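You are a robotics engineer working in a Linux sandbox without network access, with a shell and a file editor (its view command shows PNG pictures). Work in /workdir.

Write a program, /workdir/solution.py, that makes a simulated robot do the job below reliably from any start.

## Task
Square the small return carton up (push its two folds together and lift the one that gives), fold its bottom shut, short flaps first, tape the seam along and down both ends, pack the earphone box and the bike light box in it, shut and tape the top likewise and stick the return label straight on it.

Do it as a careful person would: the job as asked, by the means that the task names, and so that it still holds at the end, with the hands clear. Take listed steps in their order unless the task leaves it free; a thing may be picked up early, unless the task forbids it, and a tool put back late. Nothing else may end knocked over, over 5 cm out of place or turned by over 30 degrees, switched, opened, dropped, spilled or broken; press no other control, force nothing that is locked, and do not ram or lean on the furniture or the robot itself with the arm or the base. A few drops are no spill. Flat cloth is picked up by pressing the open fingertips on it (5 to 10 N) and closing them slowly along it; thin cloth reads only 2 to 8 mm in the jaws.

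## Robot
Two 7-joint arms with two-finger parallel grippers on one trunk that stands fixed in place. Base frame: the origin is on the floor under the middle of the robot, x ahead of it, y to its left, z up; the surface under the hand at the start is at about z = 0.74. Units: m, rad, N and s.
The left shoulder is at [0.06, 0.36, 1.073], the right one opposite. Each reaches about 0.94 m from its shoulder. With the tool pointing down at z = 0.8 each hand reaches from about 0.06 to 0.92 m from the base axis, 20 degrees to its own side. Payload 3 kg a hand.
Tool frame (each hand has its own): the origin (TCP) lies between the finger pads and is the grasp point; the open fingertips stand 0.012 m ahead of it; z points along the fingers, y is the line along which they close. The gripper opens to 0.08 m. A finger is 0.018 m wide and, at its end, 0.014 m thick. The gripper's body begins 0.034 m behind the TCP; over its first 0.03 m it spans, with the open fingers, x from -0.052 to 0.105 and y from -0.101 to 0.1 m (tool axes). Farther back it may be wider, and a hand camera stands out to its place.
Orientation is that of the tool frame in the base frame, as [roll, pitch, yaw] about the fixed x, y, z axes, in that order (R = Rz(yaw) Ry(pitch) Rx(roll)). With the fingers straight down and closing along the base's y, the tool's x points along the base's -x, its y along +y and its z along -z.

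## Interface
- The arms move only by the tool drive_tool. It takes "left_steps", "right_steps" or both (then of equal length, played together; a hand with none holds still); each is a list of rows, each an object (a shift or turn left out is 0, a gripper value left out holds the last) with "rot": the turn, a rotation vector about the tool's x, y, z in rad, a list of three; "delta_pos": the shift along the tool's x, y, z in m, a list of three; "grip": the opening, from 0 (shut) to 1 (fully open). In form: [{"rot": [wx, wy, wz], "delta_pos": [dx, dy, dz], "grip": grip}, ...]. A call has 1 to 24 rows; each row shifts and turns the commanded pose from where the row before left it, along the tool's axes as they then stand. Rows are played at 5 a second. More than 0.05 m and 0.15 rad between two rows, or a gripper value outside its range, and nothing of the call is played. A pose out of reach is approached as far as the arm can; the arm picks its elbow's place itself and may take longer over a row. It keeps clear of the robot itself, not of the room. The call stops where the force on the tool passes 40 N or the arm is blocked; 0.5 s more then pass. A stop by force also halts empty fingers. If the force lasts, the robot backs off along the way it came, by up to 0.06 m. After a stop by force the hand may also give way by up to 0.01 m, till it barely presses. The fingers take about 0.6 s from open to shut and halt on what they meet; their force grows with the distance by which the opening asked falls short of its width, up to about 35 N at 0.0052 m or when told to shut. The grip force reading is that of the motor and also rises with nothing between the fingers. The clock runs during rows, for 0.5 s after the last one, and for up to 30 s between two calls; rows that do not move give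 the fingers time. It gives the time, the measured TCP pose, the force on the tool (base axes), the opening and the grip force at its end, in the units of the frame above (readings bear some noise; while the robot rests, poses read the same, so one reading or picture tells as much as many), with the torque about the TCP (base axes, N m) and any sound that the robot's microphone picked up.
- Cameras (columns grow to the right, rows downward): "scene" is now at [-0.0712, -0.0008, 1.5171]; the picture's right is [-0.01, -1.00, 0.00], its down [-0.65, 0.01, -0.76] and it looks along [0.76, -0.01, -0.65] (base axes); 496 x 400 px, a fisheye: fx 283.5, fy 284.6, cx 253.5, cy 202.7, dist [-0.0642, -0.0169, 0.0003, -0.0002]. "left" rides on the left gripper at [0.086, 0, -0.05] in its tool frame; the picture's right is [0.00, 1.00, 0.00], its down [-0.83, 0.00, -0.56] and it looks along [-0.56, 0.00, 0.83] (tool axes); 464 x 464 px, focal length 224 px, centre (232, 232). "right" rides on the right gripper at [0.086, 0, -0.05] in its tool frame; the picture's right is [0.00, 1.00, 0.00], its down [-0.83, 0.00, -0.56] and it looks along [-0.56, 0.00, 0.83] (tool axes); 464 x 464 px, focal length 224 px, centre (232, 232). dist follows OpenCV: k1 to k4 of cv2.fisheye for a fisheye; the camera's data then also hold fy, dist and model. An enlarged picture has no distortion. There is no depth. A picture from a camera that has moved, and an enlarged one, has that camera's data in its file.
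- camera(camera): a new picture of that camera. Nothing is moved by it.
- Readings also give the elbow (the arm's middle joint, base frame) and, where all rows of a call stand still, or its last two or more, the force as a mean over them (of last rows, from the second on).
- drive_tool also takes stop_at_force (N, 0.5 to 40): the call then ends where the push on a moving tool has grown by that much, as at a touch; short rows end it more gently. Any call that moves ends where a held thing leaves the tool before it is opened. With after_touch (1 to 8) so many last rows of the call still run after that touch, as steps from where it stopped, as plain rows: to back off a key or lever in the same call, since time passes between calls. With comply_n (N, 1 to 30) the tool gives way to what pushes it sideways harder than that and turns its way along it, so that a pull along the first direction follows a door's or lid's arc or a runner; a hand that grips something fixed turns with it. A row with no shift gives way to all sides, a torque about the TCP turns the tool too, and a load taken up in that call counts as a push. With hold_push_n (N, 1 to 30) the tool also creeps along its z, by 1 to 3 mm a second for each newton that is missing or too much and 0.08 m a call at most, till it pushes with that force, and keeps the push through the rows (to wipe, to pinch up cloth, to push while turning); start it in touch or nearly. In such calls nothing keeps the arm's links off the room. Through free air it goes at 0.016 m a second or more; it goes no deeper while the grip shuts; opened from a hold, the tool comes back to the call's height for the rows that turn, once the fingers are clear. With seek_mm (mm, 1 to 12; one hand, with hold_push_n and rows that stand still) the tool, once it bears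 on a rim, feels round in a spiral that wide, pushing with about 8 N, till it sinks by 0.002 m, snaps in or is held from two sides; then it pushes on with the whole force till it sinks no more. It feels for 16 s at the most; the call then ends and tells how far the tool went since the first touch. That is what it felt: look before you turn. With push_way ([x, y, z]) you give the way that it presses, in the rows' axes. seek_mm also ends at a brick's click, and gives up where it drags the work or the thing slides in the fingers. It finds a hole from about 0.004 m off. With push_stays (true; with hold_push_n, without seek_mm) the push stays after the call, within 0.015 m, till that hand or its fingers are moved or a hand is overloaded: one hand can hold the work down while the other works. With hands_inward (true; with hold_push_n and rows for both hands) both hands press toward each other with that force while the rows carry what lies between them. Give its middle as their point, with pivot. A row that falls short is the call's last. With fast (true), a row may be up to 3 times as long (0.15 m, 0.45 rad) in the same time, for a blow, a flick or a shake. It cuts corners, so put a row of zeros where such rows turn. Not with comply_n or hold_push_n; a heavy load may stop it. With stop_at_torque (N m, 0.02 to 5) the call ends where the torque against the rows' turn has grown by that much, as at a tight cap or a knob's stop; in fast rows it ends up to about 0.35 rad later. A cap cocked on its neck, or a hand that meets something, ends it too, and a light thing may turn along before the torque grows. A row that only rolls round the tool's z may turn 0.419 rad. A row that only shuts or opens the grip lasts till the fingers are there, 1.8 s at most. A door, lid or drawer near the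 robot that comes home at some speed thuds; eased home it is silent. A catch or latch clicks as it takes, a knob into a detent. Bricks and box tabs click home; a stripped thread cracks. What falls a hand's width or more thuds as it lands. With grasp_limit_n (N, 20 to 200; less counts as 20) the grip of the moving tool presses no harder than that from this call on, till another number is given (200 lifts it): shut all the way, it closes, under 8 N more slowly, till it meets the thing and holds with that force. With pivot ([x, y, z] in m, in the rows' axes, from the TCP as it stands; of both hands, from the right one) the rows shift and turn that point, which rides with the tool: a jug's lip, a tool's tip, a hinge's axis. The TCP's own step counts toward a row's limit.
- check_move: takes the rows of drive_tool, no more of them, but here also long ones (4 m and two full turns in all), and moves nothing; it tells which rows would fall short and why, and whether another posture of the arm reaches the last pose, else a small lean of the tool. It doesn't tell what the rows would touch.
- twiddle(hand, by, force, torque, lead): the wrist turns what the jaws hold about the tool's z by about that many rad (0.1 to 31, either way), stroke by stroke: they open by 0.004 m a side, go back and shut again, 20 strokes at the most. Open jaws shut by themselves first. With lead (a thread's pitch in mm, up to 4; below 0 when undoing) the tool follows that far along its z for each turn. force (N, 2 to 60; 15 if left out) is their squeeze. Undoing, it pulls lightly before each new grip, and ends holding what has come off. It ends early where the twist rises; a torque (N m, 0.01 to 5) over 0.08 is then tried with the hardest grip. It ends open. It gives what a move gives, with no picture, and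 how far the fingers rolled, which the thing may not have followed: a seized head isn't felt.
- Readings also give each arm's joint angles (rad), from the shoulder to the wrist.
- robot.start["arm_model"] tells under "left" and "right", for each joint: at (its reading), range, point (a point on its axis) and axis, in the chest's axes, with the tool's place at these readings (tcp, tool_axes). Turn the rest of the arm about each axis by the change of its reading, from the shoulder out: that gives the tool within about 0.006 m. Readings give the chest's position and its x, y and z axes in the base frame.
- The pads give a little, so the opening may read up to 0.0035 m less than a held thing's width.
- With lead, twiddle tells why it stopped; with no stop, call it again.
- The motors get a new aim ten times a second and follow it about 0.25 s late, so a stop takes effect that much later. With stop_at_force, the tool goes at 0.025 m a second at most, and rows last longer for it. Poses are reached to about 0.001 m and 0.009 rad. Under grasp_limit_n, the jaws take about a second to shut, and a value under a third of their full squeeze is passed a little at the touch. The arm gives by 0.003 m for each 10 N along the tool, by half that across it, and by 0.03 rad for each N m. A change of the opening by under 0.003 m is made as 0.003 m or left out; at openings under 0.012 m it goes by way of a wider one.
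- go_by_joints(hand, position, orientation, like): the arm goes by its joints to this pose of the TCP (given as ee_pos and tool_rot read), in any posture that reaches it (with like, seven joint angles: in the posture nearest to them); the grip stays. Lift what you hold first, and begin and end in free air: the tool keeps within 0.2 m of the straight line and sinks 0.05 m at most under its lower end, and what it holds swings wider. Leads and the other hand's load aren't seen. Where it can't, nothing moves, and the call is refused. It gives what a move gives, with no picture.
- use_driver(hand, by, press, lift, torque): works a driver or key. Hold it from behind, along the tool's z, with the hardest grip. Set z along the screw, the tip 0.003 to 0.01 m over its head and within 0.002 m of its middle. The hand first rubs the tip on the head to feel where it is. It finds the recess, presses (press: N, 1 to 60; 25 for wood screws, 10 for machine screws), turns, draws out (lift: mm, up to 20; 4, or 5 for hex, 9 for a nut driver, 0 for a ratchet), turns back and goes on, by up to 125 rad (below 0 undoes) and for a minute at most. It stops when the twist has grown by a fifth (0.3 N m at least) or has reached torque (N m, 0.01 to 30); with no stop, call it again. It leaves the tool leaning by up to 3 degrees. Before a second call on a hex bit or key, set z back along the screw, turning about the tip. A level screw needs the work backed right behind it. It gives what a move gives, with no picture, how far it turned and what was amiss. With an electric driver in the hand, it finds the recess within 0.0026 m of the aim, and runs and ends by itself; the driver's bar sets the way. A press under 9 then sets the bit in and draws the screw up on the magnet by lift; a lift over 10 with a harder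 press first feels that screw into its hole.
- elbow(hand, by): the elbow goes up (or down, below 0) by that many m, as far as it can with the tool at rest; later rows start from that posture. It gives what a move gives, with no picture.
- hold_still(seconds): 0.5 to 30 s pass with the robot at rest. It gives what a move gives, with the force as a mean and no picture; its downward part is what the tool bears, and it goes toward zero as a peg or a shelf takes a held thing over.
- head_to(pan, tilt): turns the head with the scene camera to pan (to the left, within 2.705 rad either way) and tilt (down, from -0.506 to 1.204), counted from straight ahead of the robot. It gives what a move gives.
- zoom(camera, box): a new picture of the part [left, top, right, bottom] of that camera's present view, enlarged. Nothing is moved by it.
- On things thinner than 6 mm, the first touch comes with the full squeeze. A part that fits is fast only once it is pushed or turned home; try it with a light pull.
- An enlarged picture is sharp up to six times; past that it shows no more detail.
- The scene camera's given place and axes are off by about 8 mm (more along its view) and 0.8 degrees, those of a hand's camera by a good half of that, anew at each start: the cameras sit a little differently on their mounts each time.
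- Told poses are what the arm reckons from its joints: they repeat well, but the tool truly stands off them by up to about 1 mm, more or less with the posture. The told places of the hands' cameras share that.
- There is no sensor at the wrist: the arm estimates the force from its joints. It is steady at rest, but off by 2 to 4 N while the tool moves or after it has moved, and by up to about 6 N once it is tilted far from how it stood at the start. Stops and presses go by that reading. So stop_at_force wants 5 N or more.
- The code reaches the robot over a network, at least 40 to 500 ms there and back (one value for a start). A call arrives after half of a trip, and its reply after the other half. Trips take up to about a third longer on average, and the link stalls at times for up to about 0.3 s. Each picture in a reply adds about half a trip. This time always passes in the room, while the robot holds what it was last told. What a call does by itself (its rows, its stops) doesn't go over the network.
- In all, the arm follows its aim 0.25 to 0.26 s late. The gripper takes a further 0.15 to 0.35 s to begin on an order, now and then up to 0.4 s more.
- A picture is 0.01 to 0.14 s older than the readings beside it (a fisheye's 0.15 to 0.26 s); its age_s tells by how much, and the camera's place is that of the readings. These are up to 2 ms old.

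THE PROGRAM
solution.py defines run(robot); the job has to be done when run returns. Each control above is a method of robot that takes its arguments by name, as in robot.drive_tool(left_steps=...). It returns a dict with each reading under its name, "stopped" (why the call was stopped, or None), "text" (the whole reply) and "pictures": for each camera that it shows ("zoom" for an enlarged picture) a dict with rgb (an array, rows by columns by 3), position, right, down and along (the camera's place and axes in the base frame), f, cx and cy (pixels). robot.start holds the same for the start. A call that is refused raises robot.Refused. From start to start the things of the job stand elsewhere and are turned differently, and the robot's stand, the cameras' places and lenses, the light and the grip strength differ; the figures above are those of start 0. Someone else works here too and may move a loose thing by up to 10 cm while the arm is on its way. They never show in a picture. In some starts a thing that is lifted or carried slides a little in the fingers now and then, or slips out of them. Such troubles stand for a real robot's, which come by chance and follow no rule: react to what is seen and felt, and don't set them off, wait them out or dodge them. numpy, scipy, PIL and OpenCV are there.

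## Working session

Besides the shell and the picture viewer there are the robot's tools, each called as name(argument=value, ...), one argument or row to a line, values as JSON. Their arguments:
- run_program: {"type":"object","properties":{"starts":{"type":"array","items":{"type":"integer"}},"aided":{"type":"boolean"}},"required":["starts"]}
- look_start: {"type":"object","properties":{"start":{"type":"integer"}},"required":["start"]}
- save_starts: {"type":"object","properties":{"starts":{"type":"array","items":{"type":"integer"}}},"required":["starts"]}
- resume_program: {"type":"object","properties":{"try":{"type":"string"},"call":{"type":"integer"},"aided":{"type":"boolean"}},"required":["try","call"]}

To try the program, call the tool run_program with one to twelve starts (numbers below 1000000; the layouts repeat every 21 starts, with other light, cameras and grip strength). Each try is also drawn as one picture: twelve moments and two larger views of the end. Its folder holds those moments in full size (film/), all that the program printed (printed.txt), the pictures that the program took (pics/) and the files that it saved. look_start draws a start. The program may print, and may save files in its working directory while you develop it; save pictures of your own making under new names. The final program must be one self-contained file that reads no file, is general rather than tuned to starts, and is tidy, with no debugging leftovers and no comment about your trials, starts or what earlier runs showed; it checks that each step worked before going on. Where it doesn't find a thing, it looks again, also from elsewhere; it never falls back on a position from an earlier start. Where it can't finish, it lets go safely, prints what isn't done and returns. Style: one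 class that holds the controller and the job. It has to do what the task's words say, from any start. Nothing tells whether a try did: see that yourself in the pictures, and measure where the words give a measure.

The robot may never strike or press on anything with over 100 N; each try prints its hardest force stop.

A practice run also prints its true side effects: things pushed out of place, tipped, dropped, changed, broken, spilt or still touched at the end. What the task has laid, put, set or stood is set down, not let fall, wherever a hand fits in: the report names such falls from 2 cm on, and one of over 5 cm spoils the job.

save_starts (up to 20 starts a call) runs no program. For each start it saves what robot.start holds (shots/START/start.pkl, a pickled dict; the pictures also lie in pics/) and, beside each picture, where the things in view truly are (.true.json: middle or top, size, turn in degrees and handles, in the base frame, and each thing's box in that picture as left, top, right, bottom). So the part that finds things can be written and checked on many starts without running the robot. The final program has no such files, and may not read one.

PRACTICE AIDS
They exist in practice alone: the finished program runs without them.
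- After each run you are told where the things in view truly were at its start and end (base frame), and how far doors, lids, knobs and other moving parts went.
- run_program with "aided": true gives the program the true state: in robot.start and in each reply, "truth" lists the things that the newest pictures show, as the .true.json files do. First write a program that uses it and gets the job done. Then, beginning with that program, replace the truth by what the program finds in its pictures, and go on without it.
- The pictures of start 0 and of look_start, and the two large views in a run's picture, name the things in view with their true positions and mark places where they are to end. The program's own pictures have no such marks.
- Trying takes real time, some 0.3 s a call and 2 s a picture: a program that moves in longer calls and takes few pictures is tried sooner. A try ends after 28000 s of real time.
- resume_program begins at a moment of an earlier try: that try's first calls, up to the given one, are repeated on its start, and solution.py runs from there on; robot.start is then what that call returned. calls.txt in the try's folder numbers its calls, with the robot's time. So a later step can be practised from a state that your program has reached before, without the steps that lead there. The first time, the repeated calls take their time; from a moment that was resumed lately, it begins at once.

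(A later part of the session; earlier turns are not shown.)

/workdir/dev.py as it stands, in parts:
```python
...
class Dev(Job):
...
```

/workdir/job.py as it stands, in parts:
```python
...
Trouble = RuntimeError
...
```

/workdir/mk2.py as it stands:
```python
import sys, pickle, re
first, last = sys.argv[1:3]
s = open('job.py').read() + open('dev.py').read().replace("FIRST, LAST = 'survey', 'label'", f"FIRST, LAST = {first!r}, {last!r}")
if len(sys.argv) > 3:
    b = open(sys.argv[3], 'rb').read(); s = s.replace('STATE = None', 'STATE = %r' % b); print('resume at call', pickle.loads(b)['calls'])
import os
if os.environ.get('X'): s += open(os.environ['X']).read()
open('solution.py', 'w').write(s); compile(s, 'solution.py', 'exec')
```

```bash
cd /workdir && sed -n 1280,1700p job.py
```

```text
        for tries_left in range(12, -1, -1):
            seen = self.attempt(self.search, 'tape gun')
            gun, rest = self.things['tape gun'], self.rests['tape gun']
            if seen and rest == 'flat' and close(gun, home, 0.02, 8):
                return True
            room = np.clip(gun.y + 0.22, work.y + 0.13, 0.23)
            lane = frame(0.73 if rest == 'flat' else 0.68, home.y + 0.03, 0)
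            if not tries_left:
                break
            elif seen and rest == 'flat' and close(gun, home, 0.05, 20) and abs(home.local(gun.point(GUN_GRIP))[1]) < 0.03:
                self.attempt(self.straighten_gun)
            elif self.carton.y < room - 0.03:
                self.attempt(self.slide_carton, frame(*work.point(vec(0, room - work.y, 0))[:2], work.yaw))
            elif not seen:
                break
            elif rest == 'flat':
                self.attempt(self.drag_gun, home if abs(gun.yaw - home.yaw) < 25 or close(gun, lane, 0.02, 360) else lane)
            elif rest != 'on its back':
                self.attempt(self.topple_gun)
            elif close(gun, lane, 0.035, 20):
                self.attempt(self.turn_gun_over)
            else:
                self.attempt(self.drag_gun, lane)
            self.find_carton()
        print('The tape gun is not back in its place.')
        return False

    # ---------------------------------------------------------------- taping

    def roller(self, x, z, slant, y=0.0):
        """The right hand's pose with the gun's roller over the seam; slant leans the handle toward the robot."""
        axes = ry(-slant) @ GUN_UPRIGHT
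        return self.with_gun(*self.at(*(vec(x, y, z) - axes @ ROLLER), axes))

    def steadying(self, x, y, z, lean):
        """The open left hand leaning out beside the carton, with its upper fingertip over a point of the top."""
        axes = down(180) @ rx(lean)
        return self.at(*(vec(x, y, CARD + z) - axes @ vec(0, -0.04, TIP)), axes, 0.08)

    def steady_carton(self):
        self.go('left', self.steadying(0.03, 0.14, 0.05, 50), self.steadying(0.03, 0.056, 0.015, 50), step=0.03)
        self.go('left', self.steadying(0.03, 0.056, -0.009, 50), step=0.005, rest=2)

    def load(self):
        """The force on the gun in the carton's axes, and its torque about the fingers."""
        return np.append(self.force('right') @ self.carton.axes, self.now['right_torque'] @ self.axes('right')[:, 2])

    def roll(self, stops, inward, push, depth, tries):
        """Rolls along one face through stops (x, z, slant), keeping up a push. Where no tape is heard to run, it
        goes back and presses harder. Gives the depth that the push needed, or None if the tape did not take."""
        across = inward[0] < 0
        give = 0.0017 if across else 0.0005

        def pose(stop, deep):
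            return self.roller(*(vec(*stop[:2]) + deep * inward), stop[2])

        def missing():
            load = self.load() - self.idle_load
            return push - (load[3] / ROLLER[0] if across else -load[[0, 2]] @ inward)

        for _ in range(3 if across else 8):
            self.go('right', pose(stops[0], depth), step=0.004, rest=3)
            self.report('press %.4f %.1f' % (depth, push - missing()))
            if missing() < 0.15 * push:
                break
            depth += min(0.8 * give * missing(), 0.004)
        for start, end in zip(stops, stops[1:]):
            for attempt in range(tries):
                if attempt:
                    self.go('right', pose(end, depth - 0.012), pose(start, depth - 0.012), step=0.006)
                    depth += 0.002
                    self.go('right', pose(start, depth), step=0.004, rest=1)
                self.heard = ''
                self.go('right', pose(end, depth), step=0.005, turn=0.05, rest=3)
                self.report('roll %s %.4f %.1f %s' % (np.round(end, 3), depth, push - missing(), self.heard))
                if 'rip' in self.heard:
                    depth += np.clip(0.5 * give * missing(), -0.002, 0.002)
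                    break
            else:
                return None
        return depth

    def tape_far_end(self, first):
        """Tapes up the far end and round its edge, and tells whether the tape took."""
        wall, top = HALF_L + CARD + ROLLER_R, CARD + ROLLER_R
        self.go('right', self.roller(wall + 0.012, -TAIL, 6), step=0.02)
        depth = self.roll([(wall, z, 6) for z in (-TAIL, -0.033, -0.009)], vec(-1, 0), 5.6, 0.008, 2)
        if depth is not None:
            self.go('right', *[self.roller(wall - ROLLER_R + (ROLLER_R - depth) * cos(angle), (top - 0.004) * sin(angle), 6)
                               for angle in range(0, 76, 15)], step=0.003)
        self.go('right', self.roller(wall + (0.004 if depth is None else -0.002), top + 0.005, 6),
                self.roller(first, top + 0.005, 0), step=0.006)
        return depth is not None

    def tape_along(self, stops, depth):
        depth = self.roll([(x, CARD + ROLLER_R, slant) for x, slant in stops], vec(0, -1), 8, depth, 5)
        if depth is None:
            raise Trouble('the tape does not take on the seam')
        return depth

    def tape_near_end(self, depth):
        """Swings the gun round the near edge, tapes down that end and cuts the strip by tipping the gun."""
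        self.go('right', *[self.roller(-HALF_L - 0.021 * sin(angle), 0.02 * cos(angle), 6 + angle * 98 / 90)
                           for angle in range(0, 91, 10)], self.roller(-HALF_L - 0.021, -0.009, 104), step=0.005, rest=3)
        self.idle_load = self.load()
        if self.roll([(-HALF_L - CARD - ROLLER_R, z, 104) for z in (-0.009, -0.033, -TAIL)], vec(1, 0), 6.5, depth, 3) is None:
            raise Trouble('the tape does not take on the near end')
        self.taped.add('near end')
        self.heard = ''
        away = [self.roller(np.interp(slant, [24, 35, 55, 80, 104], [-0.2, -0.17, -0.155, -0.145, -0.135]), -TAIL, slant)
                for slant in range(104, 23, -8)] + [self.roller(-0.2, 0.04, 18)]
        for first in range(0, len(away), 4):
            self.go('right', *away[first:first + 4], step=0.02, turn=0.1)
            self.raise_elbow()
        self.report('away ' + self.heard)

    def carrying(self, x, y, z):
        """The right hand's pose with the roller at a point by the carton and the gun leaning toward its flat side."""
        return self.carton.point(vec(x, y, self.rim + z)) - self.gun_axes(GUN_LEAN) @ ROLLER, self.gun_axes(GUN_LEAN)

    def leave_carton(self):
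        self.go('right', self.carrying(0.01, -0.17, 0.03), step=0.03, turn=0.12)
        self.raise_elbow()
        self.lay_gun_down()

    def break_off(self):
        """Lifts the gun clear in the middle of a strip and lays it down."""
        roller = self.carton.local(self.position('right') + self.axes('right') @ ROLLER)
        for _ in range(2):
            self.shift('right', up(self.rim + 0.1 - roller[2]) / 2, step=0.02, slack=1.0)
            self.raise_elbow()
        self.leave_carton()

    def lay_strip(self):
        """Lays one strip: up the far end if the grip is strong enough to press there, along the seam and down the
        near end. A seam that is taped already only gets the last part."""
        whole = 'seam' not in self.taped
        if whole:
            self.hold_flaps_down(-0.04)
        else:
            self.go('left', self.at(-0.02, 0.19, 0.14, down(180), 0.08))
            self.steady_carton()
        self.take_gun()
        first = HALF_L - 0.007 if whole else -0.02
        far_end = whole and 'far end' not in self.taped and self.now['right_finger_force'] > 28
        start = (HALF_L + 0.04, -TAIL, 6) if far_end else (first, 0.03, -8)
        self.carried.set_down = self.break_off
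        self.go('right', self.carrying(HALF_L + 0.06, -0.17, start[1]), self.roller(*start), step=0.03, turn=0.12, rest=3)
        self.idle_load = self.load()
        depth = 0.001
        if whole:
            far_end = far_end and self.tape_far_end(first)
            depth = self.tape_along([(first, 0), (0.08, -4), (0.055, -8)], depth)
            if far_end:
                self.taped.add('far end')
            self.shift('left', up(0.03), step=0.01)
            self.go('left', self.at(-0.04, 0.17, 0.06, down(180)), step=0.03)
            self.steady_carton()
        stops = np.linspace(min(first, 0.055), -HALF_L + 0.004, 6 if whole else 3)
        depth = self.tape_along([(x, np.interp(x, [-0.05, 0.055], [6, -8])) for x in stops], depth)
        self.taped.add('seam')
        self.tape_near_end(depth)
        self.leave_carton()

    def seam_shows_tape(self):
        """Whether the latest pictures show tape along the seam, at the height that it has in the present stance."""
        seam = self.carton.point(block(np.linspace(-0.1, 0.1, 11), span(0.012), (self.rim + CARD,)))
        return max(share_like(picture, 'tape', seam) for picture in self.pictures) > 0.7

    def tape_seam(self):
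        self.taped = set()
        for _ in range(8):
            if {'seam', 'near end'} <= self.taped:
                self.turn_round()
            self.bring_to_work_place()
            self.attempt(self.lay_strip)
            self.find_carton((self.stance, SHUT), (self.stance, FOLDED))
            if not self.seam_shows_tape():
                self.taped.discard('seam')
            self.flaps = SHUT if 'seam' in self.taped else self.flaps
            self.report('taped %s' % sorted(self.taped))
            gun_in_place = self.tidy_gun()
            if len(self.taped) == 3:
                return
            if not gun_in_place:
                raise Trouble('the tape gun cannot be brought back to its place')
        raise Trouble('the tape does not hold')

    # ---------------------------------------------------------------- turning over and packing

    def flip(self):
        """Clamps the long walls between the fingertips of both hands and turns the carton end over end."""
        start, goal = self.carton, self.work_place()
        low, high, squeeze = TABLE + FLAP + WALL / 2, 0.925, -0.005

        def clamp(place, turn, middle, gap):
            slope = np.interp(turn, [0, 60, 120, 180], [12, 0, 0, -12])
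            poses = {}
            for hand in HANDS:
                axes = down(90 * SIDE[hand], slope - 90)
                tip = vec(0, SIDE[hand] * (HALF_W + CARD + gap + 0.009 * abs(sin(slope))), -0.016)
                poses[hand] = place.pose(up(middle) + ry(turn) @ (tip - TIP * axes[:, 2]), ry(turn) @ axes, 0.08)
            return poses

        self.both({hand: self.at(0, 0.2 * SIDE[hand], 0.12, down(90 * SIDE[hand], -25), 0.08) for hand in HANDS})
        self.both(clamp(start, 0, low + 0.13, 0.05), clamp(start, 0, low, 0.012))
        self.both(clamp(start, 0, low, squeeze), step=0.003, rest=2)
        self.report('clamped')
        if (self.lag('left') - self.lag('right')) @ start.axes[:, 1] < 0.005:
            raise Trouble('the carton is not between the hands')
        self.both(clamp(start, 0, low + 0.015, squeeze), clamp(goal, 0, high, squeeze), step=0.012, rest=2)
        for turns in (range(5, 91, 5), range(95, 181, 5)):
            self.both(*[clamp(goal, turn, high, squeeze) for turn in turns], rest=2)
        low = TABLE + CARD + WALL / 2
        self.both(clamp(goal, 180, low + 0.015, squeeze), step=0.015)
        self.both(clamp(goal, 180, low, squeeze), step=0.004, rest=2)
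        self.report('set down')
        self.carton = goal
        self.both(clamp(goal, 180, low, 0.015), step=0.005)
        self.both(clamp(goal, 180, low + 0.04, 0.03), clamp(goal, 180, 1.04, 0.1))
        for hand in HANDS:
            self.jump(hand, self.parked(hand), HOME[hand])

    def turn_upright(self):
        for _ in range(3):
            self.bring_to_work_place(0.02, 6)
            self.attempt(self.flip)
            self.find_carton()
            if not self.seam_shows_tape():
                self.stance, self.flaps = 'upright', OPEN
                self.find_carton()
                return
        raise Trouble('the carton cannot be turned upright')

    def spread_long_flaps(self):
        """Bends both long flaps outward so that a hand fits into the carton."""
        def hands(angle, gap=0.0, lift=0.0):
            poses = {}
            for hand in HANDS:
                axes = down(90 * SIDE[hand], -25)
                edge = vec(0, SIDE[hand] * (HALF_W + 0.058 * sin(angle) - gap), 0.058 * cos(angle) + lift)
                poses[hand] = self.at(*(edge - axes @ vec(0.009, 0, TIP)), axes, 0.05)
            return poses

        self.both(hands(0, 0.018, 0.08))
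        self.both(hands(0, 0.018), step=0.02)
        self.both(*[hands(angle, np.interp(angle, [0, 25], [0.008, 0])) for angle in range(0, 56, 5)], rest=2)
        self.wait(6)
        self.both(hands(15, 0.01), step=0.01)
        self.both(hands(15, 0.01, 0.08))

    def in_carton(self, height):
        """The left hand's pose over the middle of the carton, leaning so that its camera clears the rim."""
        return self.at(0, 0.001, height, down(90, PACKING_TILT))

    def put_box_in(self, name):
        """Takes a box and sets it down in the middle of the carton, on what lies there."""
        reach, height = self.take_box(name, PACKING_TILT)
        x, y, _ = self.aim['left'][0]
        self.go('left', (vec(0.32 + x / 2, y, 0.98), down(90, PACKING_TILT)), self.in_carton(0.14), step=0.03)
        self.go('left', self.in_carton(0.05), step=0.02, rest=2)
        self.go('left', self.in_carton(TABLE + CARD + sum(self.packed.values()) + reach + 0.005 - self.rim), step=0.008, rest=2)
        self.report('inside')
        self.carried = None
        self.grip('left', 0.075)
        self.go('left', self.in_carton(0.13), step=0.015)
        self.packed[name] = height

    def is_inside(self, name):
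        self.go('left', self.in_carton(0.13), rest=2)
        floor = self.carton.point(block(np.arange(-0.1, 0.1, 0.005), np.arange(-0.07, 0.07, 0.005), (TABLE + 0.05,)))
        share = share_like(self.picture('left'), name, floor, 0.3)
        self.report('packed %s %.3f' % (name, share))
        return share > 0.035

    def pack(self):
        self.bring_to_work_place(0.03, 7)
        self.bend_flaps(self.spread_long_flaps, SPREAD, SPREAD)
        for name in BOXES:
            for _ in range(6):
                self.set_aside(name, 0.25)
                self.attempt(self.put_box_in, name)
                inside = self.is_inside(name)
                self.find_carton()
                if inside:
                    self.packed.setdefault(name, BOXES[name][2])
                    break
                self.packed.pop(name, None)
            else:
                raise Trouble('the %s cannot be packed' % name)

    # ---------------------------------------------------------------- the label

    @staticmethod
    def scooping(label, x, z, opening):
        """The right hand leaning over a label, with the edge of its lower fingertip at a point along and above it."""
        axes = down(270) @ rx(90 - LABEL_PITCH)
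        return label.pose(vec(x, 0, z) - axes @ vec(0, opening / 2, TIP), axes, opening)

    def holding_tab(self, label, angle, opening, lift=0.0):
        """The grip on the raised tab while the rest of the label stands on its far end at an angle."""
        body = 2 * LABEL_HALF[0] - LABEL_TAB
        return self.scooping(label, LABEL_HALF[0] - body * cos(angle) - 0.01 * cos(LABEL_PITCH),
                             body * sin(angle) + 0.01 * sin(LABEL_PITCH) + lift, opening)

    def take_label(self):
        """Raises the tab that overhangs the feeder with one finger, pinches it and peels the label off."""
        wide = 0.06

        def hover(label):
            outward = bearing('right', label.x - 0.14, label.y)
            wrist = np.clip((label.yaw - outward) / 12, -1.2, 1.2)
            self.grip('right', wide)
            self.jump('right', self.scooping(label, -0.09, 0.06, wide),
                      [np.radians(outward), 0.5, 0.0, 2.1, wrist, 0.2, -1.57 - 1.4 * wrist])
            self.wait(0.5)

        def raising(angle, opening, back=0.0):
            edge = vec(LABEL_TAB - LABEL_HALF[0] - 0.028 * cos(angle) - back, 0.028 * sin(angle))
            return self.scooping(label, *(edge + 0.019 * vec(cos(LABEL_PITCH), -sin(LABEL_PITCH))), opening)

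        label = self.approach('label', hover)
        self.go('right', self.scooping(label, -0.064, 0.005, wide), raising(-10, wide, 0.009), step=0.01)
        self.go('right', raising(-10, wide), step=0.004, rest=1)
        self.go('right', *[raising(angle, wide) for angle in range(-5, LABEL_PITCH + 1, 5)], rest=1)
        self.go('right', *[raising(LABEL_PITCH, width) for width in np.linspace(wide, 0, 16)], rest=4, grasp_limit_n=200)
        self.report('label pinched')
        self.go('right', *[self.scooping(label, x, z, 0) for x, z in ((-0.035, 0.025), (-0.05, 0.06), (-0.08, 0.16))], step=0.01)
        self.report('label peeled')

    def label_place(self):
        return frame(*self.carton.point(vec(0, HALF_W / 2, 0))[:2], self.carton.yaw, self.rim + CARD)

    def stick_label(self):
        """Lays the label on the front flap, far end first; the left hand pins it while the right lets go."""
        def pin(y, z):
            return self.steadying(0.042, y, z, 54)

        self.take_label()
        place = self.label_place()
        self.jump('right', self.holding_tab(place, LABEL_PITCH + 5, 0, 0.06), [0.7, 0.5, 0.0, 1.9, -0.9, 0.55, 0.1])
        self.report('label over')
        self.go('right', self.holding_tab(place, LABEL_PITCH + 5, 0, 0.01), step=0.02)
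        self.go('right', *[self.holding_tab(place, angle, 0) for angle in range(LABEL_PITCH + 5, -1, -5)], step=0.005, rest=2)
        self.report('label laid')
        self.go('left', pin(0.17, 0.1), pin(0.12, 0.015))
        self.go('left', pin(0.063, 0.012), pin(0.063, -0.007), step=0.006, rest=2)
        self.report('label pinned')
        self.go('right', *[self.holding_tab(place, 0, width) for width in (0.012, 0.02)], rest=3)
        self.shift('right', place.axes @ vec(-0.035, 0, 0.003), step=0.004, rest=2)
        self.report('label left')
        self.shift('right', place.axes @ vec(-0.035, -0.03, 0.08), step=0.015)
        self.jump('right', self.parked('right'), HOME['right'])
        self.go('left', pin(0.07, 0.04), step=0.01)
        self.report('label free')

    def press_label(self, label):
        """Presses the label on with the fingertips, from its far end to its tab."""
        for x in (0.035, 0.005, -0.025, -0.04):
            self.go('left', label.pose(vec(x, 0, 0.035), down(180), 0.025))
            self.go('left', label.pose(vec(x, 0, TIP - 0.005), down(180)), step=0.006, rest=4)
            self.report('label pressed')
            self.go('left', label.pose(vec(x, 0, 0.035), down(180)), step=0.01)

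    def see_label_on_carton(self):
        """The label's place on the front flap in the latest pictures, or None."""
        place = self.label_place()
        shape = slab_shape(*LABEL_HALF, self.rim + CARD + 0.001)
        views = [(picture, likeness(picture, 'label'), shape) for picture in self.pictures]
        values, quality = fit(views, (place.x, place.y, place.yaw), (0.01, 0.01, 6), (0.02, 0.012, 0.008, 0.005, 0.004), 0.008)
        self.report('label seen %s %.1f %.2f' % (np.round(place.local(vec(*values[:2], 0))[:2] * 1000, 1), values[2] - place.yaw, quality))
        return frame(*values, place.origin[2]) if quality > 0.4 else None

    def label_carton(self):
        if not self.front_is_left:
            self.turn_round()
        for _ in range(3):
            self.bring_to_work_place(0.02, 7)
            self.search('label')
            self.attempt(self.stick_label)
            self.find_carton()
            label = self.see_label_on_carton()
            if label and self.attempt(self.press_label, label):
                self.find_carton()
                label = self.see_label_on_carton()
                if label and close(label, self.label_place(), 0.02, 8):
                    self.park(*HANDS)
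                    return
                raise Trouble('the label does not sit straight')
        raise Trouble('the label cannot be stuck on')

    # ---------------------------------------------------------------- the job

    def report(self, what):
        pass

    def steps(self):
        return [('find the things', self.survey), ('clear the work area', self.clear_work_area),
                ('square the carton', self.square_up), ('stand it bottom up', self.stand_bottom_up),
                ('fold the bottom', self.fold_shut), ('tape the bottom', self.tape_seam),
                ('turn it upright', self.turn_upright), ('pack the boxes', self.pack),
                ('fold the top', self.fold_shut), ('tape the top', self.tape_seam), ('stick the label on', self.label_carton)]

    def run(self):
        steps = self.steps()
        for done, (_, step) in enumerate(steps):
            try:
                step()
            except self.mishaps as mishap:
                self.let_go()
                print('Stopped:', mishap)
                print('Not done:', ', '.join(name for name, _ in steps[done:]))
                return
        print('The carton is packed, taped and labelled.')


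def run(robot):
    Job(robot).run()
```

```bash
cd /workdir && cat dev.py && cat final.py && cat ed.py && cat kp.py && cat tmp/lint.py
```

```text
import pickle, traceback, time
from PIL import Image
np.set_printoptions(precision=4, suppress=True, linewidth=200)
FIRST, LAST = 'survey', 'label'
STATE = None
NAMES = ['survey', 'clear', 'square', 'stand', 'fold1', 'tape1', 'turn', 'pack', 'fold2', 'tape2', 'label']


def short_name(t):
    return t['name'].replace('small return carton ', '').replace('small return ', '')


class Spy:
    def __init__(self, robot, dev): self._r, self._d, self.start, self.Refused = robot, dev, robot.start, robot.Refused
    def __getattr__(self, name):
        f = getattr(self._r, name)
        def call(**kw):
            d = self._d
            try: r = f(**kw)
            except self.Refused as e:
                d.log('   !! refused', name, str(e)[:200]); raise
            d.calls += 1
            for t in r.get('truth') or []: d.truth[short_name(t)] = dict(t, call=d.calls)
            print('###', d.calls, name, {k: (v if not k.endswith('steps') else len(v)) for k, v in kw.items()}, '\n', r['text'][:1500], file=d.text, flush=True)
            if 'right_elbow' in r: d.elbow = min(d.elbow, (r['right_elbow'][1], d.calls))
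            for l in r['text'].split('\n'):
                if 'reach' in l or 'stopped' in l or 'thud' in l or 'left the' in l: d.log('   !!', d.calls, l[:260])
            return r
        return call


class Dev(Job):
    def __init__(self, robot):
        self.calls, self.truth, self.elbow, self.out = 0, {}, (0, 0), open('log.txt', 'w'); self.text = open('text.txt', 'w')
        self.kept = []
        super().__init__(Spy(robot, self))
        for t in robot.start.get('truth') or []: self.truth[short_name(t)] = dict(t, call=0)
    def log(self, *a): print(*a, file=self.out, flush=True)
    def fresh(self, back): return {k: t for k, t in self.truth.items() if t['call'] > self.calls - back}
    def picture(self, hand):
        p = super().picture(hand)
        self.kept.append(dict({k: v for k, v in vars(p).items() if k != 'rgb'}, call=self.calls, hand=hand, carton=(self.carton.x, self.carton.y, self.carton.yaw), stance=self.stance, flaps=self.flaps, truth=self.fresh(1)))
        Image.fromarray(p.rgb.astype(np.uint8)).save(f'k{self.calls:04d}.png')
        pickle.dump(self.kept, open('kept.pkl', 'wb'))
        return p
    def attempt(self, action, *args):
        self.log(f"  > {action.__name__} {args if args and not hasattr(args[0], 'yaw') else ''} #{self.calls}")
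        def wrapped(*a):
            try: action(*a)
            except self.mishaps as m:
                self.log('   !! MISHAP', m, [f.name for f in traceback.extract_tb(m.__traceback__)][1:]); raise
        return super().attempt(wrapped, *args)
    def true_carton(self, T):
        c = self.carton; rows = []; yaws = []
        for k, t in T.items():
            if k.endswith('flap'):
                p = c.local(np.array(t['pivot']))[:2]
                N = [vec(0, .075), vec(0, -.075)] if k.split()[0] in ('front', 'back') else [vec(.11, 0), vec(-.11, 0)]
                n = min(N, key=lambda n: np.linalg.norm(n - p)); rows.append((n, p))
                yaws.append((k.split()[0] in ('front', 'back'), wrap(np.degrees(np.arctan2(t['axis'][1], t['axis'][0])) - c.yaw, 90)))
        if not rows: return ''
        th = np.mean([y for l, y in yaws if l] or [y for l, y in yaws]); R = rz(th)[:2, :2]
        return f"d{(np.mean([p - R @ n for n, p in rows], 0) * 1000).round(1)} {th:.1f}"
    def report(self, what):
        s = f"[{self.now['clock']:.0f} #{self.calls}] {what}:"
        word = what.split()[0]
        if word == 'see':
            kind = ' '.join(what.split()[1:-3]); name = {'tape gun': 'red tape gun', 'label': 'return label'}.get(kind, kind)
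            if kind in self.things:
                e = self.things[kind]; s += f" ({e.x:.3f} {e.y:.3f} {e.yaw:.1f})"; t = self.fresh(1).get(name)
                if t: s += f" d{((vec(*t['centre'][:2]) - e.origin[:2]) * 1000).round(1)} {wrap(t['yaw'] - e.yaw, 90):.1f} tilt {t.get('tilt')} z {t['centre'][2]}"
        elif word == 'found':
            T = self.fresh(2); c = self.carton
            s += f" ({c.x:.3f} {c.y:.3f} {c.yaw:.1f}) | " + ' '.join(f"{k[0]}{k.split()[1][0]}={t['now']:g}" for k, t in sorted(T.items()) if 'now' in t and abs(t['now']) > 2.5 and k not in ('back wall', 'right wall'))
            if self.stance in ('bottom up', 'upright'): s += ' | ' + self.true_carton(T)
            elif 'back wall' in T: t = T['back wall']; s += f" | back wall {t['centre']} {np.degrees(np.arctan2(-t['axis'][1], -t['axis'][0])):.1f}"
            if self.stance == 'upright': s += ' ' + str([(np.round(c.local(np.array(T[k]['centre'])), 3).tolist(), T[k]['yaw'], T[k]['tilt']) for k in BOXES if k in T and abs(T[k]['centre'][1] - c.y) < .15])
        elif word in ('match', 'pads', 'mounts', 'taped', 'packed') or what.startswith('gun slide'):
            pass
        elif what.startswith('label seen'):
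            t = self.fresh(2).get('return label')
            if t: s += f" true {(self.label_place().local(np.array(t['centre'])) * 1000).round(1)} {wrap(t['yaw'] - self.carton.yaw, 90):.1f} tilt {t['tilt']} {t.get('foot_top_z')}"
        else:
            A = self.carton.axes
            for h in HANDS:
                if not self.is_parked(h): s += f" {h[0]} e{(self.lag(h) @ A * 1000).round(1)} F{(self.force(h) @ A).round(0)} w{self.opening(h) * 1000:.1f}"
            if 'gripped' in what: s += f" grip {self.now['right_finger_force']} {self.now['left_finger_force']}"
            if word == 'label' and what != 'label pressed':
                self.snap(what.replace(' ', '_'), 'scene', [170, 120, 370, 280]); t = self.fresh(1).get('return label')
                if t: s += f" true {(self.label_place().local(np.array(t['centre'])) * 1000).round(1)} {wrap(t['yaw'] - self.carton.yaw, 90):.1f} tilt {t['tilt']} {t.get('foot_top_z')}"
        self.log(s)
    def snap(self, name, cam='right', box=None):
        r = self.robot.zoom(camera=cam, box=box) if box else self.robot.camera(camera=cam)
        p = list(r['pictures'].values())[0]
        Image.fromarray(np.asarray(p['rgb'], np.uint8)).save(f'v{self.calls:04d}_{name}.png')
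    def end_views(self):
        self.park(*HANDS)
        for hand in HANDS:
            for side, slant, dist in ((self.carton.yaw + 180 - 35 * SIDE[hand], 55, .33), (self.carton.yaw + 50 * SIDE[hand], 50, .3)):
                cam = self.carton.point(up(self.rim - 0.03)) + dist * rz(side) @ vec(sin(slant), 0, cos(slant))
                A = down(side, 32 - slant)
                try:
                    self.go(hand, (self.aim[hand][0] * vec(1, 1, 0) + up(1.12),), (cam - A @ CAMERA, A), rest=2, slack=1.0); self.snap('end', hand)
                except self.mishaps as m: self.log('end view', m)
            self.park(hand)
    def run(self):
        f = lambda p: p and (float(p.x), float(p.y), float(p.yaw), float(p.origin[2]))
        plain = ('stance', 'flaps', 'front_is_left', 'packed', 'taped', 'calls')
        if FIRST != 'survey':
            st = pickle.loads(STATE)
            for k in plain: setattr(self, k, st.get(k, 1))
            self.carton, self.gun_home = frame(*st['carton']), st['gun_home'] and frame(*st['gun_home'])
            self.things = {n: frame(*v) for n, v in st['things'].items()}
            self.aim = {h: (np.array(p), np.array(R)) for h, (p, R) in st['aim'].items()}
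            self.mounts = {h: (np.array(p), np.array(R)) for h, (p, R) in st['mounts'].items()}
            self.rests['tape gun'] = 'flat'
            self.wait(0.5)
        for n, (_, step) in list(zip(NAMES, self.steps()))[NAMES.index(FIRST):NAMES.index(LAST) + 1]:
            self.log('=====', n, 'call', self.calls, 'clock', self.now['clock']); self.elbow = (0, 0)
            try: step()
            except Exception as e:
                self.log(traceback.format_exc()[-900:]); print('FAILED in', n, repr(e)[:200]); self.report('failed'); self.let_go(); return
            self.wait(0.5)
            self.log('elbow', self.elbow)
            st = dict({k: getattr(self, k) for k in plain}, carton=f(self.carton), gun_home=f(self.gun_home), things={k: f(v) for k, v in self.things.items()},
                      aim={h: (p.tolist(), R.tolist()) for h, (p, R) in self.aim.items()}, mounts={h: (p.tolist(), R.tolist()) for h, (p, R) in self.mounts.items()})
            pickle.dump(st, open(f'after_{n}.pkl', 'wb'))
        if LAST == 'label': self.end_views()
        self.log('END', self.now['clock'], time.process_time()); print('DONE up to', LAST)


def run(robot):
    Dev(robot).run()
# builds the final solution.py from job.py: strips the report hooks
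import re
s = open('job.py').read()
s = s.replace("    def report(self, what):\n        pass\n\n", "")
s = ''.join(l for l in s.splitlines(True) if 'self.report(' not in l)
assert 'report' not in s
open('solution.py', 'w').write(s); compile(s, 'solution.py', 'exec'); print(len(s.splitlines()), 'lines')
class Ed:
    def __init__(s, f='/workdir/job.py'): s.f = f; s.s = open(f).read()
    def rep(s, a, b, n=1):
        assert s.s.count(a) == n, (a, s.s.count(a)); s.s = s.s.replace(a, b)
    def cut(s, a, b, new):
        assert s.s.count(a) == 1, (a, s.s.count(a)); i = s.s.index(a); j = s.s.index(b, i); s.s = s.s[:i] + new + s.s[j:]
    def save(s): compile(s.s, s.f, 'exec'); open(s.f, 'w').write(s.s)
# offline access to pictures kept by dev runs
import sys; sys.path.insert(0,'/workdir')
from job import *
import pickle, glob, re, os
from PIL import Image
np.set_printoptions(precision=1,suppress=True,linewidth=200)
def kept(run):
    out={}
    for k in pickle.load(open(f'/workdir/runs/{run}/kept.pkl','rb')):
        out[k['call']]=SimpleNamespace(**k,file=f'/workdir/runs/{run}/k{k["call"]:04d}.png')
    return out
def ld(p): p.rgb=np.asarray(Image.open(p.file).convert('RGB'),np.float32); return p
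def draw(p,solids,box=None,k=2):
    im=cv2.resize(p.rgb,None,fx=k,fy=k,interpolation=cv2.INTER_CUBIC); im=(255*(np.clip(im,0,255)/255.)**.7).astype(np.uint8)
    if solids:
        w,n,c=outline(p,solids,.003); uv=(project(p,w@np.vstack(solids))+.5)*k-.5
        for u,v in uv: cv2.circle(im,(int(round(u)),int(round(v))),0,(0,255,255),-1)
    return im if box is None else im[box[1]*k:box[3]*k,box[0]*k:box[2]*k]
def sheet(ims,cols,name='/workdir/tmp/a.png'):
    h=max(i.shape[0] for i in ims); w=max(i.shape[1] for i in ims); rows=-(-len(ims)//cols); W=np.zeros((rows*h,cols*w,3),np.uint8)
    for n,i in enumerate(ims): W[n//cols*h:n//cols*h+i.shape[0],n%cols*w:n%cols*w+i.shape[1]]=i[...,:3]
    Image.fromarray(W).save(name)
def sees(run):
    for l in open(f'/workdir/runs/{run}/log.txt'):
        m=re.match(r'\[\d+ #(\d+)\] see ([a-z ]+) ([\d.-]+) ([\d.-]+)(?: \S+)?: \((\S+) (\S+) (\S+)\) d\[\s*(\S+)\s+(\S+?)\s*\] (\S+)',l)
        if m: g=m.groups(); yield int(g[0]),g[1],vec(float(g[4])+float(g[7])/1e3,float(g[5])+float(g[8])/1e3,float(g[6])+float(g[9]))
# crude undefined-name / attribute check
import ast, builtins, sys, symtable
src=open('/workdir/job.py').read(); t=ast.parse(src)
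top=symtable.symtable(src,'j','exec'); G={s.get_name() for s in top.get_symbols()}|set(dir(builtins))
def walk(st):
    for s in st.get_symbols():
        if s.is_global() and s.get_name() not in G: print('undefined',s.get_name(),st.get_name())
    for c in st.get_children(): walk(c)
walk(top)
cls=[n for n in t.body if isinstance(n,ast.ClassDef)][0]
A={n.name for n in cls.body if isinstance(n,ast.FunctionDef)}|{n.attr for n in ast.walk(cls) if isinstance(n,ast.Attribute) and isinstance(n.ctx,ast.Store)}
U={n.attr for n in ast.walk(cls) if isinstance(n,ast.Attribute) and isinstance(n.value,ast.Name) and n.value.id=='self' and isinstance(n.ctx,ast.Load)}
print('missing attrs',U-A,'unused',A-U)
L={n.id for n in ast.walk(t) if isinstance(n,ast.Name) and isinstance(n.ctx,ast.Load)}
print('unused globals',{s.get_name() for s in top.get_symbols()}-L)
print('long lines',[i+1 for i,l in enumerate(src.splitlines()) if len(l)>135 and 'report' not in l])
```

```bash
cd /workdir && cp job.py tmp/job_076.py && python3 - <<'E'
s=open('x_drop.py').read()
s=s.replace("""def run(robot):
    d = Dev(robot);""","""class Short(Dev):
    skipped = False
    def report(self, what):
        super().report(what)
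        if what == 'overbent' and not self.skipped:
            self.skipped = True
            raise Trouble('forced')


def run(robot):
    d = Short(robot);""")
open('x_drop.py','w').write(s)
E
X=x_drop.py python3 mk2.py survey label && python3 tmp/lint.py
```

```text
missing attrs set() unused {'set_down', 'run', '__init__'}
unused globals {'run'}
long lines []
```

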